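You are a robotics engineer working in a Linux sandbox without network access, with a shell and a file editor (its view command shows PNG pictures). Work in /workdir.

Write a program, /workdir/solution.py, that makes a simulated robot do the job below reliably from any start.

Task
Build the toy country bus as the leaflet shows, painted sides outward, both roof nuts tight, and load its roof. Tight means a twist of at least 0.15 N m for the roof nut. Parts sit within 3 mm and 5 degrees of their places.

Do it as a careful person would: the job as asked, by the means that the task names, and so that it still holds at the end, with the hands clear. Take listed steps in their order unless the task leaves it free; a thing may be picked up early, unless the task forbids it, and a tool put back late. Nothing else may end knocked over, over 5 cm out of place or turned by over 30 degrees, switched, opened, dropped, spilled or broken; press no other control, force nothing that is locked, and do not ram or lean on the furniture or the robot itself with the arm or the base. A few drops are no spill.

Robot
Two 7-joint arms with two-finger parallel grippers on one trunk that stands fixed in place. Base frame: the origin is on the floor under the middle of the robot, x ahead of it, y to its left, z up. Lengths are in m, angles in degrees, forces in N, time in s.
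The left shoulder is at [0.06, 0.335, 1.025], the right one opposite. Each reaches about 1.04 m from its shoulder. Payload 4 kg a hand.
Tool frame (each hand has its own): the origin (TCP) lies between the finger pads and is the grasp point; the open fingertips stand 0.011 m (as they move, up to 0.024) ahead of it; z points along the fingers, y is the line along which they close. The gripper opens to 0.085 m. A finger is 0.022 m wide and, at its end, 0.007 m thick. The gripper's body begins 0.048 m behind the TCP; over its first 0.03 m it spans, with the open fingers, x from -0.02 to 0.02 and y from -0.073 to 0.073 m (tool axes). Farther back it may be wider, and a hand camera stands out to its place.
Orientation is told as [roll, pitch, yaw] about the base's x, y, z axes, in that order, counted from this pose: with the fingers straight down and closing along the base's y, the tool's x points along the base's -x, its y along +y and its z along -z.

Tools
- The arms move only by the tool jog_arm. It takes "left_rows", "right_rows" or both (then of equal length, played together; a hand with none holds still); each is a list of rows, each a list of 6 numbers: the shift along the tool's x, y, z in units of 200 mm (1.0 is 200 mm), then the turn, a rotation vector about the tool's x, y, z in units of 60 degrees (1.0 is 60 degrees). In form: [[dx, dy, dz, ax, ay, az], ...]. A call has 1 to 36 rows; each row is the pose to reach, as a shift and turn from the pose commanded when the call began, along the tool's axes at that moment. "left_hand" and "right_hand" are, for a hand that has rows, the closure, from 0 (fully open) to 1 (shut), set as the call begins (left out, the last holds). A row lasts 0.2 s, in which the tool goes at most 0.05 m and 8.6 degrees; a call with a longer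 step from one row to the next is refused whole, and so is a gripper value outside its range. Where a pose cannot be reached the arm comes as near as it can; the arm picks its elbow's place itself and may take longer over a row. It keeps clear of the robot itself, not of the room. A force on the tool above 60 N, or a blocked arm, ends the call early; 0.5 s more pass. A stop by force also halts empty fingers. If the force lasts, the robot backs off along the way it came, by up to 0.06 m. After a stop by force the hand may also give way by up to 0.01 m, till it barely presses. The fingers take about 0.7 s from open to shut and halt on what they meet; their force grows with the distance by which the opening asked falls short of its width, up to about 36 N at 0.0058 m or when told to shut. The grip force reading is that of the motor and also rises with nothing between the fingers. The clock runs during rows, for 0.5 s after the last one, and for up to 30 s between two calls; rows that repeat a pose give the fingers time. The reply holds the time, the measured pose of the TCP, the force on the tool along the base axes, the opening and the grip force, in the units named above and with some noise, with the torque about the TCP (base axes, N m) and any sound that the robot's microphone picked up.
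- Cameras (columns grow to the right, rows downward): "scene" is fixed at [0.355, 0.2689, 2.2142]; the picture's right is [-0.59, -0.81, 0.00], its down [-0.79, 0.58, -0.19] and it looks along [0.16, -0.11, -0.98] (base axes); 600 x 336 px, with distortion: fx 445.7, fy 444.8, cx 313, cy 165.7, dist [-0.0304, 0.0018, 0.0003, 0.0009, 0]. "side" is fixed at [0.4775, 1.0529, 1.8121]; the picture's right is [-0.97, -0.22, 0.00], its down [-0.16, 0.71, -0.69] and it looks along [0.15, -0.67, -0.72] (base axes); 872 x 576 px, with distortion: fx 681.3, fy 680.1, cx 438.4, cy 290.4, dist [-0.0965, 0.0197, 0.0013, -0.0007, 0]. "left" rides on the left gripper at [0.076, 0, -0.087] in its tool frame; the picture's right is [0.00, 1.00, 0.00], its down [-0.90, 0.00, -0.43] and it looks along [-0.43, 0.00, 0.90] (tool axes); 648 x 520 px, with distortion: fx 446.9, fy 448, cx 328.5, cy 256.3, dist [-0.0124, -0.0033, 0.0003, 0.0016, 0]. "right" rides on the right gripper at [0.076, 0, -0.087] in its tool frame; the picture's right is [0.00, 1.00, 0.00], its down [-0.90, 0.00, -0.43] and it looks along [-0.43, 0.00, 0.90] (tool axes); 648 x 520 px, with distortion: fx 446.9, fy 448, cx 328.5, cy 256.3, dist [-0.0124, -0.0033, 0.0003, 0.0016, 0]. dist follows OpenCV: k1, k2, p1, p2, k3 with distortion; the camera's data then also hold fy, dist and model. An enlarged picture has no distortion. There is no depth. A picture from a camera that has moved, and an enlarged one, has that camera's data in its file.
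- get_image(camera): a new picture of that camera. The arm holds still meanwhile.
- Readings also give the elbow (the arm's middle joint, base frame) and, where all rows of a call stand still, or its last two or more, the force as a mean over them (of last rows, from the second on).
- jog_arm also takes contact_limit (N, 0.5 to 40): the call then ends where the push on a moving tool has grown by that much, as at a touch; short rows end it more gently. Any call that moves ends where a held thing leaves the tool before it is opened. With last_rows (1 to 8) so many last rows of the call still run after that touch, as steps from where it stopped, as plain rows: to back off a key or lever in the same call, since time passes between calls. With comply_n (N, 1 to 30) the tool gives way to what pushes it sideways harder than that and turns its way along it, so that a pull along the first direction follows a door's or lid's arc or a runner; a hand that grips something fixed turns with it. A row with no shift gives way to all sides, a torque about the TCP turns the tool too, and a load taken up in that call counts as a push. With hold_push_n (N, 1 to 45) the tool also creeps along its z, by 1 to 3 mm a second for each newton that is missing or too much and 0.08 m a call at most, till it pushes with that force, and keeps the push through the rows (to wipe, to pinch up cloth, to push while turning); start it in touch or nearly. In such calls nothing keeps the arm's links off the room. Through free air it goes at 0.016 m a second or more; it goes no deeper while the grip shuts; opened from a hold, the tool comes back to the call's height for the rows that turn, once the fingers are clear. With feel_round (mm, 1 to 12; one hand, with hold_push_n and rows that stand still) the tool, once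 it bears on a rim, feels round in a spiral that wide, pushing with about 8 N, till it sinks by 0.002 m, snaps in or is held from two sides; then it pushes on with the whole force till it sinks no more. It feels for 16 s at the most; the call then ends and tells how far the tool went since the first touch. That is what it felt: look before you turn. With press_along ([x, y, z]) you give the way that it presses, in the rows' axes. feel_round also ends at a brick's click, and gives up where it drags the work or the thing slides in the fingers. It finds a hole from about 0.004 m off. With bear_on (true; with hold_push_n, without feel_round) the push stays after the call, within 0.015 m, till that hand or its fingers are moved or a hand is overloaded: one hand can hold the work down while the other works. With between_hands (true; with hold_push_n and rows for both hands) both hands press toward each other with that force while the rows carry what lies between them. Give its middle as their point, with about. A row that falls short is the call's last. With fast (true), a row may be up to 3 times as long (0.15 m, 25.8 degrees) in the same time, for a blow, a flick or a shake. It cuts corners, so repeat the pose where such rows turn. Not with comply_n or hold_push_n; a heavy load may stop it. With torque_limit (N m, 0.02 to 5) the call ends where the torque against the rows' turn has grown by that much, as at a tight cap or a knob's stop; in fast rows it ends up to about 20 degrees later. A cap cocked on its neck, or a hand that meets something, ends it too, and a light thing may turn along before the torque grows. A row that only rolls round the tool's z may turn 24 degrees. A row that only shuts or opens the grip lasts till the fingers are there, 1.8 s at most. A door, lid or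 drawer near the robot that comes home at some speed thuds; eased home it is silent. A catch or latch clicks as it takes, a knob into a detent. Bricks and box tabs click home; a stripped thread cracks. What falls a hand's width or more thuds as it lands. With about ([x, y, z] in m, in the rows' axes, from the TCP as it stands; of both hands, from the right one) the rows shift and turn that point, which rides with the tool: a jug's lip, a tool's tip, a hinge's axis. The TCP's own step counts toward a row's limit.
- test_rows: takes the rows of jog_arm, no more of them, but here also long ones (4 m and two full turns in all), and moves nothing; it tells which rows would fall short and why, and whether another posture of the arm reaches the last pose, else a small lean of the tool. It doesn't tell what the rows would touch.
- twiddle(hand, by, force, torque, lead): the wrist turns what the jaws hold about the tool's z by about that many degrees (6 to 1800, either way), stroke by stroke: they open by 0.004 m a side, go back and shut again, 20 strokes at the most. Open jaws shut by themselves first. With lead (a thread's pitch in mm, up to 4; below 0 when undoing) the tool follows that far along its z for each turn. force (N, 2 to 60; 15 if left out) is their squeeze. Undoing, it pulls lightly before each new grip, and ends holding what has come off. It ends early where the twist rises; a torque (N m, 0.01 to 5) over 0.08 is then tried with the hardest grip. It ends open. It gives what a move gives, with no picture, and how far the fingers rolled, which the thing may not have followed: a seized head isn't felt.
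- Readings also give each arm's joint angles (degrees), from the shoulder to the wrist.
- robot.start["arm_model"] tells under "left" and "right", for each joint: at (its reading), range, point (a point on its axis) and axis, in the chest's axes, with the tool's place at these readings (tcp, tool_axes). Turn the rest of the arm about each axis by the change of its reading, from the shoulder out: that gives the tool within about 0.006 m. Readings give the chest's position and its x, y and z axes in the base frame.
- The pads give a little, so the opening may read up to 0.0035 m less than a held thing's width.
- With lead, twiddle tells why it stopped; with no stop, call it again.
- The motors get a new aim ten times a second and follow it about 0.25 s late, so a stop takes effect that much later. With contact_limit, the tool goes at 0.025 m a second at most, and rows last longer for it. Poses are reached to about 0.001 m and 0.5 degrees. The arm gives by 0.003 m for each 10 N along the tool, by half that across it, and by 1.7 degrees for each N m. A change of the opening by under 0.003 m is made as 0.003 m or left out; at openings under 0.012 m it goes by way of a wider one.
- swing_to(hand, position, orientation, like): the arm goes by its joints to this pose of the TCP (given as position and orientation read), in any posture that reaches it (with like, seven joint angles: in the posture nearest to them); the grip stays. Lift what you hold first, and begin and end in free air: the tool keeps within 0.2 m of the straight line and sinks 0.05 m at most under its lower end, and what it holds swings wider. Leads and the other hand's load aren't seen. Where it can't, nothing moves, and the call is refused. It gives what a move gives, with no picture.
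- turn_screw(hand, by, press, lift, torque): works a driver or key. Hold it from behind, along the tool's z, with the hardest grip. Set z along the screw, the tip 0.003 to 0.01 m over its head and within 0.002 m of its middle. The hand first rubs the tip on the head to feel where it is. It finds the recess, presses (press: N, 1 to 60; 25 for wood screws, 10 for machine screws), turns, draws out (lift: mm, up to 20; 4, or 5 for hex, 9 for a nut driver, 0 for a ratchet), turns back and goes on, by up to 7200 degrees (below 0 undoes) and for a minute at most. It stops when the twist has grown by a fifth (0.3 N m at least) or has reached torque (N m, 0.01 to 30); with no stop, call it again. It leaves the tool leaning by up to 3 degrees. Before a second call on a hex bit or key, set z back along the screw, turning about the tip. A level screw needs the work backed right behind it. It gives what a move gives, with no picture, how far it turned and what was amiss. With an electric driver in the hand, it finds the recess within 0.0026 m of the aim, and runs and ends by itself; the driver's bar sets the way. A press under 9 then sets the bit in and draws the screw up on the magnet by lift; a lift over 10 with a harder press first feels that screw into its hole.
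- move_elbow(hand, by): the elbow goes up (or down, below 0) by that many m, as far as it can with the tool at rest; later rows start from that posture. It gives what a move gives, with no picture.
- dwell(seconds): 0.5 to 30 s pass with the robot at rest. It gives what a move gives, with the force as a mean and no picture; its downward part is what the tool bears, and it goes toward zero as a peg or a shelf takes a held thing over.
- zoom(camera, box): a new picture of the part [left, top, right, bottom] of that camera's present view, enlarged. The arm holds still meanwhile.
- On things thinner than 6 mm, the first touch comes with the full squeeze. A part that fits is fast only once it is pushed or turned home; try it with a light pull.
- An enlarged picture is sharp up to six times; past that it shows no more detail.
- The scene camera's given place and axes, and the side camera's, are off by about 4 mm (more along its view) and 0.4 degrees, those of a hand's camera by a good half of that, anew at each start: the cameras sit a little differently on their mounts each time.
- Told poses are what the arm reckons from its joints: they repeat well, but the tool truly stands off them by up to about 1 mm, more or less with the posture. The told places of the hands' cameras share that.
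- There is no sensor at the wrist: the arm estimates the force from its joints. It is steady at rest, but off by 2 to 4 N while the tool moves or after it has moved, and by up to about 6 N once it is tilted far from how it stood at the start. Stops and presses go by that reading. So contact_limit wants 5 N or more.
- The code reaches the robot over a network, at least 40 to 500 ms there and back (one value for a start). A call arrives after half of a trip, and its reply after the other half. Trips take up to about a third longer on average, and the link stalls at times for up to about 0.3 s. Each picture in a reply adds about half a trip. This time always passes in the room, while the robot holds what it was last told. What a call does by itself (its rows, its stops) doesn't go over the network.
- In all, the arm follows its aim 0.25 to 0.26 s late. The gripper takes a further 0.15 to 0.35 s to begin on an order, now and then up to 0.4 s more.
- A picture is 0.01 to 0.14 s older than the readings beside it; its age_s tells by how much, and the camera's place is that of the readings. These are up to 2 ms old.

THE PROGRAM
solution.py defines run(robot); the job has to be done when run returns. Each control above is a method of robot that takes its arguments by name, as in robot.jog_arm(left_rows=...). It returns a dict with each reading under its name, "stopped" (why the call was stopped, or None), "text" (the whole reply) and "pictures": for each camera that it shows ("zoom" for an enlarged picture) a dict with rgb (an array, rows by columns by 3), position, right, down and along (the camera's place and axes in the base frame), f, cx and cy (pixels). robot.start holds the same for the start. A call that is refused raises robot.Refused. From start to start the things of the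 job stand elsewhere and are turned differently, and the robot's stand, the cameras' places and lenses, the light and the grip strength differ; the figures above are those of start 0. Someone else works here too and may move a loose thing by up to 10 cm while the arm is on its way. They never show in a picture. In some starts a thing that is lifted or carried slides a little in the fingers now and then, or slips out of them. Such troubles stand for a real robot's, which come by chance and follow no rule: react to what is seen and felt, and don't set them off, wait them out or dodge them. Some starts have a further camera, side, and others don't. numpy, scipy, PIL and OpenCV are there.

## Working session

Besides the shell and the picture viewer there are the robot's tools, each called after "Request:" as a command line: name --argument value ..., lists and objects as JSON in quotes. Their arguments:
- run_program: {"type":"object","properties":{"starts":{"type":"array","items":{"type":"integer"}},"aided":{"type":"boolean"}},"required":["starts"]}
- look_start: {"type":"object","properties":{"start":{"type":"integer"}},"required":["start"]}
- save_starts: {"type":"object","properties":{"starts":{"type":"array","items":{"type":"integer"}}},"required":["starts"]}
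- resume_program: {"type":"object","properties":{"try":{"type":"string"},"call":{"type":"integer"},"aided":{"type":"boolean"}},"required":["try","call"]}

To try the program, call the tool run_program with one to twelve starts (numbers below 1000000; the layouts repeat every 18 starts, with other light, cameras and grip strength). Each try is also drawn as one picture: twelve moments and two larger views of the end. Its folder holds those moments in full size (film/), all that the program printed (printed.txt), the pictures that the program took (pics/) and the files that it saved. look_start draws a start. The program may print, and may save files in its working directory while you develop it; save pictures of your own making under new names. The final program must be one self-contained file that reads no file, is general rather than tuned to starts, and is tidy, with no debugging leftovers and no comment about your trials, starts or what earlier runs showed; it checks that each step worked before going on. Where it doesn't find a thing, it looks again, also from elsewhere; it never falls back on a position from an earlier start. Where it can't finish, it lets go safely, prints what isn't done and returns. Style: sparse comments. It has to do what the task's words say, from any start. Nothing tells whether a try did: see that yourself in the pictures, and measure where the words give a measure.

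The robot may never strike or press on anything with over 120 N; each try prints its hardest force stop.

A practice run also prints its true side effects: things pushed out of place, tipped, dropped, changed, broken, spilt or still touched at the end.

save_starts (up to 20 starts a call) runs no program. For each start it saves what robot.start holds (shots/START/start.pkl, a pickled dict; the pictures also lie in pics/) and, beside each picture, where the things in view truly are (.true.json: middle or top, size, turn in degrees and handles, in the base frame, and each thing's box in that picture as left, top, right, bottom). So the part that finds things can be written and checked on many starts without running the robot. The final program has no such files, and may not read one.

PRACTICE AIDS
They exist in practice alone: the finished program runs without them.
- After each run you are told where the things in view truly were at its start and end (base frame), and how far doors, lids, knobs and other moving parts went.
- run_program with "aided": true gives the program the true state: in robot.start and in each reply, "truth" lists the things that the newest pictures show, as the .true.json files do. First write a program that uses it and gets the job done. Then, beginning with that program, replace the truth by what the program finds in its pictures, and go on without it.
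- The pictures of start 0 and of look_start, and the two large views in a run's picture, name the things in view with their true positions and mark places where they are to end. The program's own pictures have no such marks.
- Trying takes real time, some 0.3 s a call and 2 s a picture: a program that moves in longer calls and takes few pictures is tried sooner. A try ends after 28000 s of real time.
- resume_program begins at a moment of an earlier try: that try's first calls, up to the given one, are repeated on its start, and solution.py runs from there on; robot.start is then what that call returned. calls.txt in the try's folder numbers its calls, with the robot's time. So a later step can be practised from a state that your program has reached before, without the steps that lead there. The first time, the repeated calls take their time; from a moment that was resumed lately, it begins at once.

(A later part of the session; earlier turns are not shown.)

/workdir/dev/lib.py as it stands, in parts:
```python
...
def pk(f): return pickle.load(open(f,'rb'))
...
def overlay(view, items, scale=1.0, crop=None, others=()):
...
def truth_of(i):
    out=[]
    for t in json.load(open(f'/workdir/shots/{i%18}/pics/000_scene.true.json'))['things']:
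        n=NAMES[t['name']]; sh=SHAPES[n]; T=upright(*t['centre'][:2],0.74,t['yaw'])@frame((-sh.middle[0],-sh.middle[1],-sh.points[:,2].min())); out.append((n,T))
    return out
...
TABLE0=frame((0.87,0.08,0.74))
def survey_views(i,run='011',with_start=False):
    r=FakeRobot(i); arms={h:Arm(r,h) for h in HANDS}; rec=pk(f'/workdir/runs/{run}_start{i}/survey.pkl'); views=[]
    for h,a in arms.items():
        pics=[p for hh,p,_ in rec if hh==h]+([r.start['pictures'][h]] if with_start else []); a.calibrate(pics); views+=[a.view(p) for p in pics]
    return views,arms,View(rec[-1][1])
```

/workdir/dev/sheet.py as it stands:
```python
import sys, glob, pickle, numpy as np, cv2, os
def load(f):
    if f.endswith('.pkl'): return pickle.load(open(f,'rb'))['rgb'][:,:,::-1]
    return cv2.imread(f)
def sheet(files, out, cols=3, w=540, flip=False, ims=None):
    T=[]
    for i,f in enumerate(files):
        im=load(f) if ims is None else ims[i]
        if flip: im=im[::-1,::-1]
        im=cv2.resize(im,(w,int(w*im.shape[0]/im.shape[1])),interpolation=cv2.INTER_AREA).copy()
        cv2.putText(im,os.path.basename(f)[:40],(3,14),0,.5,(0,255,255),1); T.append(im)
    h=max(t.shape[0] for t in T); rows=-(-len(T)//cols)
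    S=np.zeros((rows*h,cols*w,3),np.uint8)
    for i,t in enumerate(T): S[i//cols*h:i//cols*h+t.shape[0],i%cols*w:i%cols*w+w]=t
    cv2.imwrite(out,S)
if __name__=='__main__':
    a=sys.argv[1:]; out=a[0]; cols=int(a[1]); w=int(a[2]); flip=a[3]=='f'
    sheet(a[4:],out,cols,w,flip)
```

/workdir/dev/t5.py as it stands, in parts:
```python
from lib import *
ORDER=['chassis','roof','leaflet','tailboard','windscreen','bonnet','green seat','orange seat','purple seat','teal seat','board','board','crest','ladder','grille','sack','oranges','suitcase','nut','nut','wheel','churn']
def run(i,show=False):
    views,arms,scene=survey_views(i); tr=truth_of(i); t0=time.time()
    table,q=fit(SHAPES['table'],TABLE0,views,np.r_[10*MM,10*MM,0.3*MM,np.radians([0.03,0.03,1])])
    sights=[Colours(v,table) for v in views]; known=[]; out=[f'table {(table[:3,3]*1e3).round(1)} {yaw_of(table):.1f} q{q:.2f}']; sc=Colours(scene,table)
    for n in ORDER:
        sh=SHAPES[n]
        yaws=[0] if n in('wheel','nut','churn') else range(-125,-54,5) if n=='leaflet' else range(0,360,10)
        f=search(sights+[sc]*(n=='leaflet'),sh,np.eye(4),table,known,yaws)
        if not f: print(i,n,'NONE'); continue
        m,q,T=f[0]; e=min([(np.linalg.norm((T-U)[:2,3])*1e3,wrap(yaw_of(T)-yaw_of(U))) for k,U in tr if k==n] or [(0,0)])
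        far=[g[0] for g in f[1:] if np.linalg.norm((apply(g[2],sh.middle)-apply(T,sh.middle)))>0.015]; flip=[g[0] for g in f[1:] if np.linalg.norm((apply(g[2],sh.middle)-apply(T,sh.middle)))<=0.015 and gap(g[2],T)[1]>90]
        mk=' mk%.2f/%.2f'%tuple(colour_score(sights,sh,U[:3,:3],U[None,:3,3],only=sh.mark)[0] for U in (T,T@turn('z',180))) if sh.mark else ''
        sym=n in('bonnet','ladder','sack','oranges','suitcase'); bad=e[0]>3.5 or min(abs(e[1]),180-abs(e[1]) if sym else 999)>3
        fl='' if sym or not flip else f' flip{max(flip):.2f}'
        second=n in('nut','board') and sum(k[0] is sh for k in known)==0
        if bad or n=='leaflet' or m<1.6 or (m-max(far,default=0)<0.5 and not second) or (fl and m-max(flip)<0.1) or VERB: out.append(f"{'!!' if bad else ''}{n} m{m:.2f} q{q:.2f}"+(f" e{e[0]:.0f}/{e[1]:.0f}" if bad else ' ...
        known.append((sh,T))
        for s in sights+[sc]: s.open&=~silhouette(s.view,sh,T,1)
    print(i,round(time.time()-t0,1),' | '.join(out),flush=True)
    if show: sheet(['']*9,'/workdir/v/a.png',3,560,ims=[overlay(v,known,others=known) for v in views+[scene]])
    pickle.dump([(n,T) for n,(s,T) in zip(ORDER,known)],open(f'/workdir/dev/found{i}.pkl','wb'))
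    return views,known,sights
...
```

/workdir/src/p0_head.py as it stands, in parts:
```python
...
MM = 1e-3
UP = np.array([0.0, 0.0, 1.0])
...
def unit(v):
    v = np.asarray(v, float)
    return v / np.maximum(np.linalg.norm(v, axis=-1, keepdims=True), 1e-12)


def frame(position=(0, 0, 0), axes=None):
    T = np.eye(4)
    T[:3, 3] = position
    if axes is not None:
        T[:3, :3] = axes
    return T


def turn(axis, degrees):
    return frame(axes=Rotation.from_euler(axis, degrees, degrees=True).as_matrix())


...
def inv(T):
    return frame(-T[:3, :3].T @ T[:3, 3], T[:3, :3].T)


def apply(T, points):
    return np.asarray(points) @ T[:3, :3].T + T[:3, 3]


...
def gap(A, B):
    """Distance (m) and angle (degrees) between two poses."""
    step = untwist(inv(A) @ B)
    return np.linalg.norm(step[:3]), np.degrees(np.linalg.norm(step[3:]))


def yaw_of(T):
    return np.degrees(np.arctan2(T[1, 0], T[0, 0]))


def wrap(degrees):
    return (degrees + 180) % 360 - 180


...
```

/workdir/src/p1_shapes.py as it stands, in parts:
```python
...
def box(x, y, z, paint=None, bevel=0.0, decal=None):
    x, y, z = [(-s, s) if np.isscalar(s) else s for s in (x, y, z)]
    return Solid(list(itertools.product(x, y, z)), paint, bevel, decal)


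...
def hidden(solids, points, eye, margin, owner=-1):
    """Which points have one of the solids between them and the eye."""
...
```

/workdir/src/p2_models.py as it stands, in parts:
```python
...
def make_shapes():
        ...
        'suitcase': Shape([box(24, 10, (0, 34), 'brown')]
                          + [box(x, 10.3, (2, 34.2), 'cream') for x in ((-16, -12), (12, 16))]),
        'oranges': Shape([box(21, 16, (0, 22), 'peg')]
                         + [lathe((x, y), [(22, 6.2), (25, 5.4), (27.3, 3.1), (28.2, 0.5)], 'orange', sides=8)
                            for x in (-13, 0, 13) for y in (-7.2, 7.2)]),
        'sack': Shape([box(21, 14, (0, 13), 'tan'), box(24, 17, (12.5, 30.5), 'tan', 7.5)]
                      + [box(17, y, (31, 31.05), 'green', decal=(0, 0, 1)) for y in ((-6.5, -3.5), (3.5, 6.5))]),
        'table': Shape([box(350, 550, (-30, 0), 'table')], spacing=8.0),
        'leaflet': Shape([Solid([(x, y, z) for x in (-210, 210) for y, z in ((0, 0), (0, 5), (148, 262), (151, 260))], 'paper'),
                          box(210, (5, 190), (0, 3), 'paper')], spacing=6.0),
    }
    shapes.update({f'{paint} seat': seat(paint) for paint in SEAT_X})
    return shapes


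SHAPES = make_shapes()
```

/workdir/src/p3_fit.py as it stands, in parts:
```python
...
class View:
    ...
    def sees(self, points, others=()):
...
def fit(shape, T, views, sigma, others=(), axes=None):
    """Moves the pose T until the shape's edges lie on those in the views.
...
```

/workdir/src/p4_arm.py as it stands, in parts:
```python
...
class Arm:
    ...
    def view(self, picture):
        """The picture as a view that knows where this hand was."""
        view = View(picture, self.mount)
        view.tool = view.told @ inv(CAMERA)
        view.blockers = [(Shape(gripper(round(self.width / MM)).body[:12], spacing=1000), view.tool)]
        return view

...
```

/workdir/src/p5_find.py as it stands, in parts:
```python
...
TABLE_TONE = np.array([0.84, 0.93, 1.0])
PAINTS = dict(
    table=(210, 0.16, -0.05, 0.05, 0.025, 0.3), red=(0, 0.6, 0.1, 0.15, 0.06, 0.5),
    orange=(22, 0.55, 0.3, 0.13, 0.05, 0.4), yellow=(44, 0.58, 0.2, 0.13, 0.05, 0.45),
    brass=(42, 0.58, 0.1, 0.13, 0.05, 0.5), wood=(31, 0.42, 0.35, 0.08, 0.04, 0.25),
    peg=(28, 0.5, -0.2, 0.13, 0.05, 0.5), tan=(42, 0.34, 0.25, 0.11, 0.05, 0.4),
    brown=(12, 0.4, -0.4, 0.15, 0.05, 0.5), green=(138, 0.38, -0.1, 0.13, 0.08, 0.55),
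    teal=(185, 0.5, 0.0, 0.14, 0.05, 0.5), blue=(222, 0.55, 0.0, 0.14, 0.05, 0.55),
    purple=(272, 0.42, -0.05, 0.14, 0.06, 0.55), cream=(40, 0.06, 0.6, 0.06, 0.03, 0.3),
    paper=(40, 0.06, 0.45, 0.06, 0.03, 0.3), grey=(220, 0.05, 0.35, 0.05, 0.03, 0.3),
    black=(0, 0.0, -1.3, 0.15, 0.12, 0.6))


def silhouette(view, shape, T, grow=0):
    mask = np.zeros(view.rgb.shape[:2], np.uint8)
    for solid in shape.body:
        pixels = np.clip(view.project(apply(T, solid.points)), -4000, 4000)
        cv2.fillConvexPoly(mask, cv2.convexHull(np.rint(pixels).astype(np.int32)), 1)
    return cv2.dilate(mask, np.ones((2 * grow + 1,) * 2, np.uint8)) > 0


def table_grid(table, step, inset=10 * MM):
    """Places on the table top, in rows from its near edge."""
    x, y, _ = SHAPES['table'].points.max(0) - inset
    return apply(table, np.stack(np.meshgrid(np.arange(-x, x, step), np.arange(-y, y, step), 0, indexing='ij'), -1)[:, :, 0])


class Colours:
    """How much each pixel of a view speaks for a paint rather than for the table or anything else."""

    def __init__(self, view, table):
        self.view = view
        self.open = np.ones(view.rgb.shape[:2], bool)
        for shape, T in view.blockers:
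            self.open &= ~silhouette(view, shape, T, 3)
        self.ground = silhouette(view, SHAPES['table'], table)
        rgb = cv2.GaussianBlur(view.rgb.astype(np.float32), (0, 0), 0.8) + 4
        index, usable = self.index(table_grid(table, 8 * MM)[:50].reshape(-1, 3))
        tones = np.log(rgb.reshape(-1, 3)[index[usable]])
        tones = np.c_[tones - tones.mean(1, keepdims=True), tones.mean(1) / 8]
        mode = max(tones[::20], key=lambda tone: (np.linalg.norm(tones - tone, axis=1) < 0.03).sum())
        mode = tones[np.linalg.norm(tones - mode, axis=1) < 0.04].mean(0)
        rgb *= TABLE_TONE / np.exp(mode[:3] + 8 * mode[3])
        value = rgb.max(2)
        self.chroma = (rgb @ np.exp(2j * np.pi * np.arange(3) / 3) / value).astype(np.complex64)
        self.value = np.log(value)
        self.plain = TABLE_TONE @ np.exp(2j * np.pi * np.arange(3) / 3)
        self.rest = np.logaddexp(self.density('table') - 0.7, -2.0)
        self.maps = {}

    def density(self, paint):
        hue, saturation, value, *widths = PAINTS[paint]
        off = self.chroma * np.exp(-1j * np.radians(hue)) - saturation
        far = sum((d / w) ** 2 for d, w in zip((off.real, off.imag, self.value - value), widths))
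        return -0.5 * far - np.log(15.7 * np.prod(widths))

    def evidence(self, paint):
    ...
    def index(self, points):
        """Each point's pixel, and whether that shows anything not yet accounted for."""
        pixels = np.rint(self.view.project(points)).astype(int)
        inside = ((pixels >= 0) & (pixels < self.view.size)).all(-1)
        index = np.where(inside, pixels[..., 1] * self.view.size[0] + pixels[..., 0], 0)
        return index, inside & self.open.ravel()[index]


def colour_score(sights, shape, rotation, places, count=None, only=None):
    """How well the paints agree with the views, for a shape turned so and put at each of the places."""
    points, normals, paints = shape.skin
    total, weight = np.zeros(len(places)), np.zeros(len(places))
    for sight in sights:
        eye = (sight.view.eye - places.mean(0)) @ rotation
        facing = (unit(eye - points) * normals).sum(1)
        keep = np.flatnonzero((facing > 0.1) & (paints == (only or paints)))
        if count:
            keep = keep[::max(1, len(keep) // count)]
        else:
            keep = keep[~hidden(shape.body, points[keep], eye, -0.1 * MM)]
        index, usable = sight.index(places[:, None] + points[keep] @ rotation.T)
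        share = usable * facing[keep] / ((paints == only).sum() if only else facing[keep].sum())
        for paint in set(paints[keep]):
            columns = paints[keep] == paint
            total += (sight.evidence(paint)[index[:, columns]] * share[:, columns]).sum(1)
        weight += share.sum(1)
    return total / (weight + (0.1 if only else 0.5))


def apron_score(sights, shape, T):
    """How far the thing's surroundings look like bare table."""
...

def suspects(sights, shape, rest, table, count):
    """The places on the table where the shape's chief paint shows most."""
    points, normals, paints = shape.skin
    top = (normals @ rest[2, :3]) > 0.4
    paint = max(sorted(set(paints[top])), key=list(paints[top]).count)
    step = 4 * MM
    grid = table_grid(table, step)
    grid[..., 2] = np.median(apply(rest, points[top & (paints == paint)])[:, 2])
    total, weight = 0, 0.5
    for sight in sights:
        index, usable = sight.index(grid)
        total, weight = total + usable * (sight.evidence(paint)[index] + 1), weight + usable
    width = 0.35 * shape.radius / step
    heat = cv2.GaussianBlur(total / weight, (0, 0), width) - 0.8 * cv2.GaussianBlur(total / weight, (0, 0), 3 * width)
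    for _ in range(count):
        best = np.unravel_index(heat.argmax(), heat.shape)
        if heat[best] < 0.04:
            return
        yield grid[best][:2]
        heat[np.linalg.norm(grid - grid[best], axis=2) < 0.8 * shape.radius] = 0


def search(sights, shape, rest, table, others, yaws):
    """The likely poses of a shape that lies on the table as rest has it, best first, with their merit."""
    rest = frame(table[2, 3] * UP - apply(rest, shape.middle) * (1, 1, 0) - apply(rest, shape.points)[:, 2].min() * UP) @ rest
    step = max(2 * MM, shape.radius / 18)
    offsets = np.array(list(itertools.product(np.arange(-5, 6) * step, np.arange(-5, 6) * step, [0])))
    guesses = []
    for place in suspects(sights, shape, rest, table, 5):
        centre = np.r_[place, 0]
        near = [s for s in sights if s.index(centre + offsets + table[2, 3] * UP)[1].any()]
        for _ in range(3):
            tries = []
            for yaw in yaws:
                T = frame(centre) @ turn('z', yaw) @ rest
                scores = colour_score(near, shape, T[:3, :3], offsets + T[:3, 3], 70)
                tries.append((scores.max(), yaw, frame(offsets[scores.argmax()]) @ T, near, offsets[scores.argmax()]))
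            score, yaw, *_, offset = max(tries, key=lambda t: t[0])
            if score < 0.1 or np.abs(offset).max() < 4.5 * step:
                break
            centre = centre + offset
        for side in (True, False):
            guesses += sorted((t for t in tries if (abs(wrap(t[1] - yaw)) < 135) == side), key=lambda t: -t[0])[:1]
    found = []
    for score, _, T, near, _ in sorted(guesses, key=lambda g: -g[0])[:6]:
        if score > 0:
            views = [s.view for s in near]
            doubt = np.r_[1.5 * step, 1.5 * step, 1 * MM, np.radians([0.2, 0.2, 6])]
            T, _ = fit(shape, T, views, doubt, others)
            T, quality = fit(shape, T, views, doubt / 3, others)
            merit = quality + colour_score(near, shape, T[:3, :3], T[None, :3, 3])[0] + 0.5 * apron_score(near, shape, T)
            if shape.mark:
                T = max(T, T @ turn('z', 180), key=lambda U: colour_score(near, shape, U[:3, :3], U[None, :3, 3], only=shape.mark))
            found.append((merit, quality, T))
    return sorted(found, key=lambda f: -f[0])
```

```bash
cd /workdir/dev; export OMP_NUM_THREADS=1 OPENBLAS_NUM_THREADS=1; cat > t7.py <<'E'
from lib import *
ims=[]
for i in (1,13,3):
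    views,arms,scene=survey_views(i); f=dict(pk(f'found{i}.pkl')); T=f['leaflet']; print(i,T[:3,3].round(3),yaw_of(T))
    for v in (views[0],scene):
        c=Colours(v,TABLE0); ims.append(overlay(v,[(SHAPES['leaflet'],T)]))
        ims.append(cv2.cvtColor(((c.evidence('paper').reshape(v.rgb.shape[:2])+1)*127).astype(np.uint8),cv2.COLOR_GRAY2BGR))
sheet(['']*12,'/workdir/v/a.png',4,400,ims=ims)
E
python3 t7.py
```

```text
1 [ 0.959 -0.07   0.739] -62.76136869364739
13 [1.046e+00 1.000e-03 7.380e-01] -53.036623847395575
3 [0.93  0.191 0.743] -104.35001219993734
```

View /workdir/v/a.png

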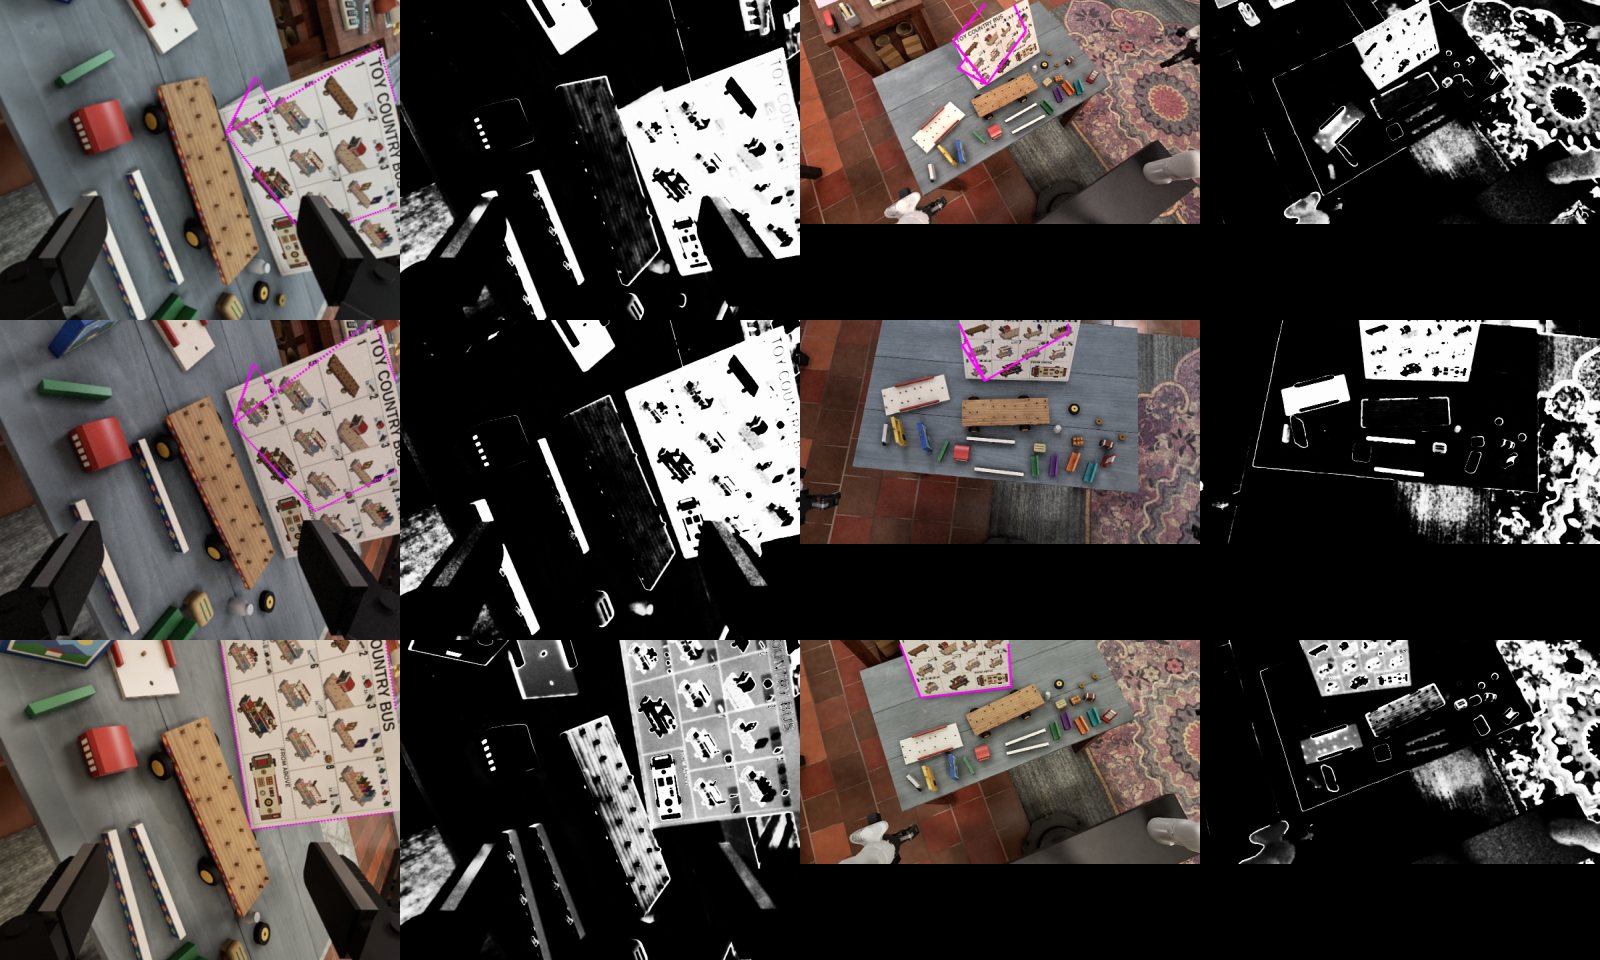

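```bash
cd /workdir/dev; export OMP_NUM_THREADS=1 OPENBLAS_NUM_THREADS=1; cat > t4.py <<'E'
from lib import *
import collections
rows=collections.defaultdict(list)
for i in (1,2,3,6,7,10,13,17):
    views,arms,scene=survey_views(i); tr=truth_of(i); f=pk(f'found{i}.pkl')
    items=[(n,T) for n,T in tr]+[(n,T) for n,T in f if n in('suitcase','nut','wheel','churn')]
    sights=[Colours(v,TABLE0) for v in views]; others=[(SHAPES[n],T) for n,T in items]; acc=collections.defaultdict(list)
    for n,T in items:
        p,nm,pa=SHAPES[n].skin; P=apply(T,p); N=nm@T[:3,:3].T
        for s in sights:
            k=np.flatnonzero(((unit(s.view.eye-P)*N).sum(1)>0.3)); 
            k=k[s.view.sees(P[k]+N[k]*0.3*MM,others)]
            idx,u=s.index(P[k]); k=k[u]; idx=idx[u]
            for paint in set(pa[k]):
                for top in (True,False):
                    m=(pa[k]==paint)&((N[k,2]>0.6)==top); acc[(n if paint in('cream','grey','black') else '',paint,top)]+=list(zip(s.chroma.ravel()[idx[m]],s.value.ravel()[idx[m]]))
    for key,v in acc.items():
        if len(v)>30:
            v=np.array(v); c=np.median(v[:,0].real)+1j*np.median(v[:,0].imag); rows[key].append('%3d/%02d/%+.1f'%(np.degrees(np.angle(c))%360,abs(c)*100,np.median(v[:,1].real)))
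for k in sorted(rows,key=lambda k:(k[1],k[0],not k[2])):
    if not k[1].startswith('not') and k[0] not in('ladder','suitcase','nut','chassis'): print('%-7s%-7s%s'%(k[0][:6],k[1],'T' if k[2] else 's'),' '.join(rows[k]))
E
python3 t4.py
```

```text
grille black  T 332/01/-1.5 220/03/-1.3  34/01/-1.0 310/03/-1.5  17/05/-1.5   8/05/-1.5 350/03/-1.3  11/07/-1.3
wheel  black  T 208/16/-1.0 198/11/-1.4 193/09/-1.6  68/00/-1.4   1/30/-2.0 168/05/-1.6   2/06/-2.0 192/07/-1.2
wheel  black  s 202/09/-1.1 196/10/-1.3 202/08/-2.4 199/10/-1.2 201/12/-1.3 202/11/-1.2 197/11/-0.9
       blue   T 224/53/+0.4 223/48/+0.3 224/53/+0.4 224/55/+0.4 223/51/+0.4 223/52/+0.4 224/55/+0.4 224/54/+0.4
       blue   s 222/56/-0.6 224/57/-0.3 222/58/-0.7 224/54/-0.9 222/57/-0.8 222/53/-0.7 225/63/-0.6 222/50/-0.7
       brass  T  40/47/+0.2  42/45/+0.0  39/47/+0.1  42/43/+0.2  42/42/+0.2  39/49/+0.0  38/52/+0.0  42/44/+0.1
       brass  s  42/45/-0.9  43/42/-1.0  41/38/-0.8  42/46/-1.0  43/46/-0.9  42/37/-0.8  44/42/-0.9  44/44/-0.9
       brown  T  14/37/-0.2  14/36/-0.1  14/35/-0.2  14/37/-0.2  14/36/-0.2  14/36/-0.2  14/36/-0.2  14/36/-0.1
       brown  s  10/42/-1.2  10/46/-1.2  12/40/-1.3  15/36/-1.1   8/42/-1.2  12/49/-1.3
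board  cream  T 187/02/+0.7 185/04/+0.5 209/10/+0.6 205/08/+0.7 203/05/+0.6 206/04/+0.5  67/02/+0.6 200/05/+0.6
board  cream  s 125/03/+0.1 157/02/-0.3 136/03/-0.0 127/03/+0.1 203/04/+0.1 135/03/-0.1  85/03/+0.0 121/02/-0.1
roof   cream  T 105/01/+0.6 167/02/+0.5 206/08/+0.5 194/05/+0.6 191/03/+0.5 193/02/+0.5  59/03/+0.6 186/03/+0.5
roof   cream  s 116/02/-0.3  40/10/-0.0  51/07/-0.3  62/04/-0.4  52/07/-0.2  44/09/-0.2
       green  T 138/30/+0.1 140/29/+0.1 140/28/-0.0 137/31/+0.0 139/30/+0.0 138/30/-0.0 136/29/+0.1 138/29/+0.0
       green  s 137/46/-1.0 137/41/-0.9 135/43/-0.9 133/46/-0.9 136/43/-0.9 136/42/-0.8 136/44/-1.0 135/45/-0.9
churn  grey   T 212/08/+0.6 208/08/+0.5 214/13/+0.5 213/12/+0.6 213/10/+0.5 214/09/+0.5 206/05/+0.6 212/11/+0.6
churn  grey   s 211/06/+0.2 205/06/+0.1 209/06/-0.1 213/05/-0.0 208/07/+0.1 211/06/+0.0 208/05/+0.1 212/06/+0.1
grille grey   T 210/05/+0.5 204/06/+0.4 212/11/+0.5 211/10/+0.5 210/08/+0.5 214/07/+0.5 199/03/+0.5 209/09/+0.5
grille grey   s 185/01/-0.1 200/03/-0.2 199/05/-0.2 202/05/-0.1 172/01/-0.1 178/00/-0.1  65/02/-0.4 140/01/-0.1
       orange T  24/48/+0.4  33/44/+0.4  31/43/+0.3  28/47/+0.4  30/45/+0.3  27/48/+0.3  26/50/+0.4  24/48/+0.4
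       orange s  19/63/-0.0  19/56/-0.1  26/53/+0.0  19/55/-0.1  24/58/-0.1  22/55/-0.1  21/61/-0.0  19/64/+0.0
       peg    T  28/39/+0.0  30/37/+0.0  28/37/-0.0  27/39/+0.0  29/38/-0.0  28/39/-0.0  28/40/-0.0  28/39/-0.0
       peg    s  25/49/-1.1  29/46/-0.7  28/46/-1.0  28/50/-0.9  28/48/-1.0  30/44/-1.0  26/46/-1.0  28/49/-1.0
       purple T 268/33/+0.1 270/37/-0.1 271/36/-0.2 271/37/-0.1 263/22/+0.3 269/35/-0.1 269/38/+0.0 268/26/+0.2
       purple s 265/51/-0.8 274/45/-0.8 270/49/-1.1 270/53/-1.0 266/40/-0.9 269/42/-1.0 269/45/-0.9 273/44/-0.9
       red    T   1/57/+0.5   2/51/+0.3   1/54/+0.3   1/58/+0.4   1/53/+0.4   1/56/+0.4   2/60/+0.4   1/55/+0.4
       red    s   2/67/-0.3   1/54/-0.3   2/65/-0.3   2/68/-0.4   2/63/-0.4   2/67/-0.4   2/66/-0.3   2/61/-0.2
       tan    T  49/24/+0.4  55/19/+0.2  56/19/+0.2  50/23/+0.3  53/20/+0.2  51/22/+0.2  46/26/+0.4  52/22/+0.3
       tan    s  36/36/-0.8  37/33/-0.5  36/34/-0.8  35/36/-0.7  37/33/-0.8  35/35/-0.7  38/35/-0.7  36/35/-0.5
       teal   T 187/39/+0.2 186/45/+0.1 186/44/+0.0 186/46/+0.0 187/37/+0.0 186/47/+0.1 186/44/+0.2 186/43/+0.1
       teal   s 186/60/-0.8 185/60/-1.0 184/63/-0.5 183/69/-0.6 184/40/-1.3 185/66/-0.7 186/67/-0.5 184/64/-1.2
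       wood   T  31/32/+0.4  34/29/+0.3  35/28/+0.2  31/31/+0.3  34/28/+0.3  33/30/+0.3  31/33/+0.3  32/31/+0.3
       wood   s  19/43/-0.1  22/39/-0.2  19/40/-0.2  19/41/-0.2  19/39/-0.2  21/41/-0.2  18/44/-0.3  22/42/-0.2
       yellow T 206/13/-0.8  51/27/+0.3  52/25/+0.1  50/39/+0.5  44/37/+0.3  48/31/+0.4  44/51/+0.4   9/15/-1.1
       yellow s  41/52/-0.2  40/50/-0.0  40/49/+0.0  40/50/+0.0  42/52/+0.0
```

```bash
cd /workdir; python3 - <<'E'
s=open('src/p5_find.py').read()
old=s[s.index("PAINTS = dict("):s.index("def silhouette")]
new='''PAINTS = dict(
    table=(210, 0.16, -0.05, 0.05, 0.025, 0.3), shadow=(203, 0.13, -0.8, 0.04, 0.025, 0.35),
    red=(2, 0.6, 0.05, 0.13, 0.06, 0.5), orange=(25, 0.53, 0.15, 0.12, 0.06, 0.4),
    yellow=(45, 0.44, 0.1, 0.13, 0.05, 0.45), brass=(41, 0.45, -0.2, 0.11, 0.05, 0.55),
    wood=(31, 0.33, 0.25, 0.07, 0.04, 0.3), peg=(28, 0.43, -0.35, 0.1, 0.05, 0.55),
    tan=(44, 0.28, -0.05, 0.09, 0.05, 0.5), brown=(13, 0.39, -0.55, 0.1, 0.05, 0.55),
    green=(137, 0.37, -0.3, 0.12, 0.07, 0.55), teal=(186, 0.52, -0.25, 0.13, 0.05, 0.55),
    blue=(223, 0.55, -0.15, 0.11, 0.05, 0.6), purple=(270, 0.41, -0.35, 0.12, 0.06, 0.55),
    cream=(190, 0.035, 0.45, 0.05, 0.03, 0.3), paper=(25, 0.08, 0.35, 0.07, 0.04, 0.3),
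    grey=(210, 0.06, 0.35, 0.045, 0.025, 0.3), black=(0, 0.02, -1.6, 0.1, 0.08, 0.5))


'''
s=s.replace(old,new)
s=s.replace("self.rest = np.logaddexp(self.density('table') - 0.7, -2.0)","self.rest = np.logaddexp(np.logaddexp(self.density('table') - 0.7, self.density('shadow') - 3), -2.0)")
s=s.replace('''    """How well the paints agree with the views, for a shape turned so and put at each of the places."""''','''    """How well the paints agree with the views, for a shape turned so and put at each of the places.

    Returns the summed evidence and its mean."""''')
s=s.replace('''        if count:
            keep = keep[::max(1, len(keep) // count)]
        else:
            keep = keep[~hidden(shape.body, points[keep], eye, -0.1 * MM)]
''','''        stride = max(1, len(keep) // count) if count else 1
        keep = keep[::stride] if count else keep[~hidden(shape.body, points[keep], eye, -0.1 * MM)]
''')
s=s.replace("share = usable * facing[keep] / ((paints == only).sum() if only else facing[keep].sum())","share = usable * facing[keep] * stride / np.linalg.norm(eye) / (paints == (only or paints)).sum()")
s=s.replace("    return total / (weight + (0.1 if only else 0.5))","    return total, total / (weight + 0.2)")
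s=s.replace('''                scores = colour_score(near, shape, T[:3, :3], offsets + T[:3, 3], 70)
                tries.append((scores.max(), yaw, frame(offsets[scores.argmax()]) @ T, near, offsets[scores.argmax()]))
            score, yaw, *_, offset = max(tries, key=lambda t: t[0])
''','''                sums, means = colour_score(near, shape, T[:3, :3], offsets + T[:3, 3], 70)
                k = sums.argmax()
                tries.append((sums[k], means[k], yaw, frame(offsets[k]) @ T, near, offsets[k]))
            _, score, yaw, *_, offset = max(tries, key=lambda t: t[0])
''')
s=s.replace("abs(wrap(t[1] - yaw))","abs(wrap(t[2] - yaw))")
s=s.replace("for score, _, T, near, _ in sorted(guesses, key=lambda g: -g[0])[:6]:","for _, score, _, T, near, _ in sorted(guesses, key=lambda g: -g[1])[:6]:")
s=s.replace("T[None, :3, 3])[0] + 0.5","T[None, :3, 3])[1][0] + 0.5")
s=s.replace('''            if shape.mark:
                T = max(T, T @ turn('z', 180), key=lambda U: colour_score(near, shape, U[:3, :3], U[None, :3, 3], only=shape.mark))
''','')
s=s.replace('''def suspects(''','''def mark_score(sights, shape, T):
    """How much better the shape's mark shows as it stands than turned half round."""
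    ahead, behind = [colour_score(sights, shape, U[:3, :3], U[None, :3, 3], only=shape.mark)[1][0]
                     for U in (T, T @ turn('z', 180))]
    return ahead - behind


def suspects(''')
open('src/p5_find.py','w').write(s)
s=open('dev/t5.py').read()
s=s.replace("m,q,T=f[0]; e=","m,q,T=f[0]\n        ms=mark_score(sights,sh,T) if sh.mark else 0\n        if ms<0: T=T@turn('z',180)\n        e=")
s=s[:s.index("        mk=' mk")]+"        mk=' mk%.2f'%abs(ms) if sh.mark else ''\n"+s[s.index("        sym=n in"):]
s=s.replace("{mk if bad else ''}","{mk}").replace("if bad or n=='leaflet'","if bad or (mk and abs(ms)<0.6) or n in('leaflet','wheel')").replace("<0.5 and not second","<0.3 and not second")
open('dev/t5.py','w').write(s)
E
cd dev; export OMP_NUM_THREADS=1 OPENBLAS_NUM_THREADS=1; (python3 t5.py 1 2 3 6 > /tmp/a.txt 2>&1 &  python3 t5.py 7 10 17 13 > /tmp/b.txt 2>&1; wait); cat /tmp/a.txt /tmp/b.txt
```

```text
1 26.7 table [869.8  79.8 739. ] -0.1 q0.87 | leaflet m1.96 q0.88 far1.06 | !!windscreen m1.97 q0.92 e1/-179 far1.09 mk0.14 | wheel m1.98 q0.99 far0.00
2 26.9 table [869.9  80.3 739.6] -0.1 q0.88 | leaflet m2.05 q0.95 far1.44 | tailboard m1.71 q0.95 far0.96 flip1.45 mk0.07 | !!windscreen m1.12 q0.66 e548/157 far1.10 flip1.09 mk0.64 | wheel m2.00 q0.96 far0.00
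3 26.3 table [870.6  79.4 739.4] 0.1 q0.87 | leaflet m1.66 q0.96 far0.97 | windscreen m1.89 q0.94 far1.08 flip1.82 mk0.45 | wheel m2.04 q0.98 far1.44
6 27.0 table [870.5  79.7 739.8] -0.2 q0.89 | leaflet m1.97 q0.95 far1.66 | tailboard m1.74 q0.97 far0.00 flip1.46 mk0.50 | windscreen m2.15 q0.92 far1.15 flip2.07 mk0.78 | wheel m2.02 q0.96 far1.21
7 wheel NONE
7 25.4 table [871.   80.  739.7] 0.1 q0.87 | leaflet m1.92 q0.90 far1.43 | tailboard m1.70 q0.96 far0.90 flip1.49 mk0.32 | windscreen m2.05 q0.91 far1.19 flip2.00 mk0.71
10 wheel NONE
10 25.3 table [871.   79.5 739.8] -0.0 q0.89 | leaflet m2.02 q0.93 far1.35 | !!windscreen m1.07 q0.63 e528/172 far1.03 mk0.59 | !!board m1.96 q0.89 e31/-0 far1.94 mk1.11 | board m2.26 q0.97 far1.97 flip1.73 mk1.32
17 25.7 table [869.7  80.3 740. ] -0.2 q0.86 | leaflet m1.83 q0.81 far1.56 | windscreen m1.99 q0.92 far1.00 flip1.92 mk0.70 | wheel m1.93 q0.94 far1.19
13 wheel NONE
13 25.8 table [870.1  78.5 739.6] -0.1 q0.88 | leaflet m2.08 q0.92 far1.12 | tailboard m1.83 q0.95 far0.00 flip1.59 mk0.58 | windscreen m1.97 q0.95 far1.19 flip1.92 mk0.12 | !!ladder m1.20 q0.77 e940/57 far1.03
```

```bash
cd /workdir; python3 - <<'E'
s=open('src/p5_find.py').read()
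s=s.replace("black=(0, 0.02, -1.6, 0.1, 0.08, 0.5))","black=(0, 0.02, -1.7, 0.18, 0.15, 0.5))")
s=s[:s.index("def suspects(")]+'''def suspects(sights, shape, rest, table, count):
    """The places on the table where the shape's chief paint shows most."""
    points, _, paints = shape.skin
    paint = max(sorted(set(paints)), key=list(paints).count)
    step = 4 * MM
    grid, heat = table_grid(table, step), 0
    for height in np.percentile(apply(rest, points[paints == paint])[:, 2], (35, 70, 97)):
        grid[..., 2] = height
        total, weight = 0, 0.5
        for sight in sights:
            index, usable = sight.index(grid)
            total, weight = total + usable * (sight.evidence(paint)[index] + 1) / 2, weight + usable
        heat = heat + (total / weight) ** 2
    width = 0.3 * shape.radius / step
    heat = cv2.GaussianBlur(heat, (0, 0), width) - 0.8 * cv2.GaussianBlur(heat, (0, 0), 3 * width)
    for _ in range(count):
        best = np.unravel_index(heat.argmax(), heat.shape)
        if heat[best] < 0.01:
            return
        yield grid[best] * (1, 1, 0)
        heat[np.linalg.norm(grid - grid[best], axis=2) < 0.8 * shape.radius] = 0


def sweep(sights, shape, T, step, yaws):
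    """For each turn of the pose about its middle, the level shift at which the colours agree best."""
    offsets = np.array(list(itertools.product(np.arange(-5, 6) * step, np.arange(-5, 6) * step, [0])))
    middle = frame(apply(T, shape.middle))
    tries = []
    for yaw in yaws:
        U = middle @ turn('z', yaw) @ inv(middle) @ T
        sums, means = colour_score(sights, shape, U[:3, :3], offsets + U[:3, 3], 70)
        tries.append((sums.max(), means[sums.argmax()], frame(offsets[sums.argmax()]) @ U))
    return sorted(tries, key=lambda t: -t[0])


def judge(sights, shape, T, others):
    """Fits a guessed pose to the edges and rates it by them, its colours and its surroundings."""
    views, step = [s.view for s in sights], max(3 * MM, shape.radius / 15)
    doubt = np.r_[step, step, 1 * MM, np.radians([0.2, 0.2, 4])]
    T, _ = fit(shape, T, views, doubt, others)
    T, quality = fit(shape, T, views, doubt / 3, others)
    colours = colour_score(sights, shape, T[:3, :3], T[None, :3, 3])[1][0]
    return quality + colours + 0.5 * apron_score(sights, shape, T), T


def search(sights, shape, rest, table, others, yaws):
    """The likely poses of a shape that lies on the table as rest has it, best first, with their merit."""
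    rest = frame(table[2, 3] * UP - apply(rest, shape.middle) * (1, 1, 0) - apply(rest, shape.points)[:, 2].min() * UP) @ rest
    step = max(2 * MM, shape.radius / 15)
    guesses = []
    for place in suspects(sights, shape, rest, table, 6):
        near = [s for s in sights if s.index(apply(frame(place) @ rest, shape.points))[1].any()]
        tries = sweep(near, shape, frame(place) @ rest, step, yaws)
        flipped = [t for t in tries if gap(t[2], tries[0][2])[1] > 135]
        for _, score, T in tries[:1] + flipped[:1]:
            for share in (1, 0.5) if score > -0.2 else ():
                _, score, T = sweep(near, shape, T, share * step, np.arange(-2, 3) * 3 * share)[0]
            guesses.append((score, T, near))
    guesses = sorted(guesses, key=lambda g: -g[0])[:6]
    return sorted((judge(near, shape, T, others) for score, T, near in guesses if score > 0), key=lambda f: -f[0])
'''
open('src/p5_find.py','w').write(s)
s=open('dev/t5.py').read()
s=s.replace("m,q,T=f[0]","f=[(m,0,T) for m,T in f]; m,q,T=f[0]").replace(" q{q:.2f}\"+","\"+")
open('dev/t5.py','w').write(s)
E
cd dev; export OMP_NUM_THREADS=1 OPENBLAS_NUM_THREADS=1; (python3 t5.py 1 2 3 6 > /tmp/a.txt 2>&1 &  python3 t5.py 7 10 17 13 > /tmp/b.txt 2>&1; wait); cat /tmp/a.txt /tmp/b.txt
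```

```text
1 38.7 table [869.8  79.8 739. ] -0.1 q0.87 | leaflet m1.96 far1.19 | !!windscreen m1.97 e1/-179 far1.08 flip1.97 mk0.08 | wheel m1.92 far1.41
2 36.0 table [869.9  80.3 739.6] -0.1 q0.88 | leaflet m2.04 far1.59 | tailboard m1.71 far0.78 flip1.45 mk0.07 | windscreen m1.92 far1.03 flip1.89 mk0.01 | !!ladder m1.11 e524/23 far0.96 | wheel m1.95 far1.42
3 31.2 table [870.6  79.4 739.4] 0.1 q0.87 | leaflet m1.64 far1.54 | windscreen m1.92 far1.01 flip1.86 mk0.24 | wheel m2.01 far1.61
6 32.5 table [870.5  79.7 739.8] -0.2 q0.89 | leaflet m1.96 far1.42 | tailboard m1.76 far0.00 flip1.49 mk0.51 | windscreen m2.16 far0.97 flip2.07 mk0.96 | !!ladder m1.01 e592/-175 far0.98 | wheel m2.04 far1.11
7 39.9 table [871.   80.  739.7] 0.1 q0.87 | leaflet m1.92 far1.09 | tailboard m1.70 far0.90 flip1.49 mk0.32 | windscreen m2.06 far1.07 flip2.01 mk0.70 | crest m2.17 far0.00 flip2.16 mk0.72 | wheel m2.00 far1.49
10 34.7 table [871.   79.5 739.8] -0.0 q0.89 | leaflet m2.02 far1.51 | !!windscreen m1.94 e0/180 far1.06 flip1.94 mk0.12 | wheel m1.82 far1.44
17 34.2 table [869.7  80.3 740. ] -0.2 q0.86 | leaflet m1.89 far1.54 | windscreen m1.99 far0.98 flip1.92 mk0.61 | wheel m1.92 far1.36
13 31.8 table [870.1  78.5 739.6] -0.1 q0.88 | leaflet m1.48 far1.23 | tailboard m1.83 far0.92 flip1.55 mk0.58 | windscreen m1.98 far0.60 flip1.93 mk0.15 | !!board m1.49 e267/-176 far0.98 mk0.75 | !!board m1.63 e299/-176 far0.98 mk0.91 | !!grille m0.74 e882/-109 far0.59 | wheel m1.89 far1.44
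```

```bash
cd /workdir/dev; export OMP_NUM_THREADS=1 OPENBLAS_NUM_THREADS=1; cat > t7.py <<'E'
from lib import *
ims=[]
for i,n in ((2,'ladder'),(6,'ladder'),(13,'leaflet'),(3,'leaflet')):
    views,arms,scene=survey_views(i); f=pk(f'found{i}.pkl'); sh=SHAPES[n]; tr=dict(truth_of(i))
    sights=[Colours(v,TABLE0) for v in views+[scene]*(n=='leaflet')]; known=[]
    for k,T in f:
        if k==n: break
        known.append((SHAPES[k],T))
        for s in sights: s.open&=~silhouette(s.view,SHAPES[k],T,1)
    rest=frame(0.74*UP-sh.middle*(1,1,0)); print(i,n,tr[n][:3,3].round(3) if n in tr else '')
    for p in suspects(sights,sh,rest,TABLE0,6):
        near = [s for s in sights if s.index(apply(frame(p) @ rest, sh.points))[1].any()]
        step=max(2*MM,sh.radius/15); t=sweep(near,sh,frame(p)@rest,step,range(0,360,10) if n=='ladder' else range(-125,-54,5))[0]; o=f'{p[:2].round(3)} {t[0]:.2f} {t[1]:.2f} {t[2][:2,3].round(3)} {yaw_of(t[2]):.0f}'
        for share in (1,.5): t=sweep(near,sh,t[2],share*step,np.arange(-2,3)*3*share)[0]
        m,T=judge(near,sh,t[2],known)
        print('  ',o,f'-> {t[0]:.2f} {t[1]:.2f} {t[2][:2,3].round(3)} {yaw_of(t[2]):.0f} => {m:.2f} {T[:2,3].round(3)} {yaw_of(T):.0f}')
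    if n in tr: print('   true',judge(sights,sh,tr[n],known)[0],colour_score(sights,sh,tr[n][:3,:3],tr[n][None,:3,3],70))
E
python3 t7.py
```

```text
2 ladder [ 0.717 -0.297  0.74 ]
   [0.53  0.616] 0.23 0.37 [0.515 0.635] 100 -> 0.25 0.46 [0.503 0.637] 102 => 0.88 [0.507 0.629] 89
   [0.53  0.496] 0.11 0.20 [0.511 0.511] 60 -> 0.18 0.36 [0.498 0.509] 51 => 0.80 [0.508 0.516] 50
   [1.126 0.32 ] -0.12 -0.16 [1.145 0.324] 110 -> -0.08 -0.12 [1.156 0.331] 108 => 0.67 [1.154 0.336] 115
   [ 1.206 -0.268] 0.11 0.25 [ 1.225 -0.276] -80 -> 0.12 0.30 [ 1.24  -0.276] -79 => 0.97 [ 1.236 -0.266] -73
   [ 1.118 -0.252] 0.02 0.05 [ 1.133 -0.233] 40 -> 0.03 0.11 [ 1.146 -0.231] 37 => 1.21 [ 1.156 -0.226] 40
   [1.122 0.272] -0.08 -0.12 [1.141 0.28 ] 110 -> -0.03 -0.04 [1.156 0.283] 104 => 0.76 [1.165 0.278] 104
   true 2.1015775291102727 (array([0.43969618]), array([0.38496971]))
6 ladder [ 0.712 -0.406  0.74 ]
   [0.53  0.616] 0.23 0.37 [0.515 0.635] 110 -> 0.24 0.45 [0.503 0.646] 108 => 0.50 [0.513 0.666] 110
   [ 1.206 -0.16 ] 0.14 0.28 [ 1.225 -0.156] -60 -> 0.16 0.33 [ 1.248 -0.156] -66 => 0.90 [ 1.249 -0.144] -54
   [0.53  0.344] 0.10 0.17 [0.511 0.333] 120 -> 0.17 0.32 [0.503 0.329] 117 => 0.85 [0.511 0.326] 112
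   [0.53  0.492] 0.20 0.26 [0.511 0.477] 180 -> 0.26 0.41 [0.488 0.473] 176 => 0.67 [0.488 0.464] 176
   [ 1.206 -0.248] 0.11 0.22 [ 1.225 -0.259] 100 -> 0.13 0.28 [ 1.253 -0.252] 94 => 1.04 [ 1.243 -0.25 ] 96
   [ 1.114 -0.16 ] 0.00 0.01 [ 1.125 -0.145] 70 -> 0.03 0.05 [ 1.154 -0.145] 76 => 1.04 [ 1.159 -0.12 ] 75
   true 2.070966745701919 (array([0.43362111]), array([0.4223236]))
13 leaflet 
   [1.038 0.092] 1.15 0.74 [1.033 0.04 ] -80 -> 1.08 0.73 [0.99  0.024] -76 => 2.06 [0.932 0.028] -86
   [ 1.206 -0.04 ] 0.92 0.71 [1.042 0.065] -100 -> 1.00 0.72 [1.042 0.065] -100 => 1.01 [1.011 0.041] -95
   [1.206 0.224] 0.70 0.61 [1.117 0.103] -70 -> 1.08 0.75 [0.991 0.022] -74 => 1.34 [0.954 0.031] -86
   [ 0.994 -0.116] 0.91 0.57 [0.982 0.02 ] -120 -> 1.00 0.62 [0.959 0.124] -112 => 1.15 [0.976 0.173] -114
   [0.834 0.032] 0.21 0.10 [0.845 0.14 ] -125 -> 0.84 0.47 [0.974 0.135] -122 => 1.13 [1.01  0.154] -129
   [ 0.53 -0.46] 0.18 0.38 [ 0.395 -0.525] -60 -> 0.23 0.41 [ 0.462 -0.542] -54 => 1.48 [ 0.465 -0.582] -49
3 leaflet 
   [1.206 0.132] 0.37 0.31 [1.026 0.174] -105 -> 0.41 0.31 [1.034 0.169] -102 => 0.94 [1.046 0.203] -111
   [0.994 0.108] 0.52 0.32 [0.958 0.194] -110 -> 0.48 0.32 [0.958 0.194] -110 => 1.64 [0.93  0.192] -104
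   [ 0.53 -0.46] 0.22 0.37 [ 0.483 -0.543] -60 -> 0.25 0.43 [ 0.499 -0.544] -52 => 1.22 [ 0.455 -0.535] -49
   [1.078 0.304] 0.40 0.30 [1.019 0.207] -85 -> 0.42 0.33 [1.01  0.206] -90 => 0.96 [1.019 0.21 ] -88
   [ 0.742 -0.452] 0.23 0.23 [ 0.677 -0.475] -120 -> 0.40 0.54 [ 0.653 -0.595] -123 => 1.56 [ 0.663 -0.661] -113
   [ 1.122 -0.064] 0.20 0.16 [1.05  0.057] -110 -> 0.36 0.29 [1.026 0.168] -113 => 0.94 [0.999 0.173] -104
```

```bash
cd /workdir; python3 - <<'E'
s=open('src/p5_find.py').read()
s=s.replace("""            index, usable = sight.index(grid)
            total, weight = total + usable * (sight""","""            index, usable = sight.index(grid)
            usable &= sight.ground.ravel()[index]
            total, weight = total + usable * (sight""")
s=s.replace("""            guesses.append((score, T, near))
""","""            if on_table(table, apply(T, shape.middle)):
                guesses.append((score, T, near))
""")
s=s.replace('''class Colours:''','''def on_table(table, points, inset=0.0):
    return (np.abs(apply(inv(table), points)[..., :2]) < SHAPES['table'].points.max(0)[:2] - inset).all(-1)


class Colours:''')
open('src/p5_find.py','w').write(s)
s=open('src/p2_models.py').read()
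s=s.replace("""(151, 260))], 'paper'),
                          box(210, (5, 190), (0, 3), 'paper')], spacing=6.0),""","""(151, 260))], 'paper')],
                         spacing=6.0),""")
open('src/p2_models.py','w').write(s)
E
cd dev; export OMP_NUM_THREADS=1 OPENBLAS_NUM_THREADS=1; (python3 t5.py 1 2 3 6 > /tmp/a.txt 2>&1 &  python3 t5.py 7 10 17 13 > /tmp/b.txt 2>&1; wait); cat /tmp/a.txt /tmp/b.txt
```

```text
1 39.1 table [869.8  79.8 739. ] -0.1 q0.87 | leaflet m2.04 far1.07 | !!windscreen m1.97 e1/-179 far0.00 flip1.97 mk0.08 | wheel m1.93 far1.41
2 38.5 table [869.9  80.3 739.6] -0.1 q0.88 | leaflet m2.12 far0.00 | tailboard m1.72 far0.00 flip1.45 mk0.07 | windscreen m1.92 far0.00 flip1.89 mk0.01 | board m2.16 far1.91 flip1.73 mk1.07 | wheel m1.95 far1.42 | churn m1.97 far1.67
3 41.6 table [870.6  79.4 739.4] 0.1 q0.87 | leaflet m1.71 far1.06 | windscreen m1.92 far0.42 flip1.86 mk0.24 | grille m1.87 far1.64 | wheel m2.01 far1.61 | churn m1.67 far1.63
6 44.9 table [870.5  79.7 739.8] -0.2 q0.89 | leaflet m2.04 far0.00 | tailboard m1.76 far0.00 flip1.49 mk0.51 | windscreen m2.16 far0.00 flip2.07 mk0.96 | wheel m2.04 far1.11 | churn m1.97 far1.70
7 39.2 table [871.   80.  739.7] 0.1 q0.87 | leaflet m1.96 far1.35 | tailboard m1.70 far0.90 flip1.49 mk0.32 | windscreen m2.06 far0.00 flip2.01 mk0.70 | crest m2.17 far0.00 flip2.16 mk0.72 | wheel m2.00 far1.49
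10 37.4 table [871.   79.5 739.8] -0.0 q0.89 | leaflet m2.11 far1.19 | !!windscreen m1.94 e0/180 far0.00 flip1.94 mk0.12 | grille m2.02 far1.77 | wheel m1.82 far1.44
17 45.0 table [869.7  80.3 740. ] -0.2 q0.86 | leaflet m1.94 far1.42 | windscreen m1.99 far0.00 flip1.92 mk0.61 | board m2.15 far1.92 flip1.64 mk1.33 | wheel m1.92 far1.36
13 43.4 table [870.1  78.5 739.6] -0.1 q0.88 | leaflet m2.14 far1.27 | tailboard m1.83 far0.00 flip1.55 mk0.58 | windscreen m1.98 far0.00 flip1.93 mk0.15 | wheel m1.89 far1.31
```

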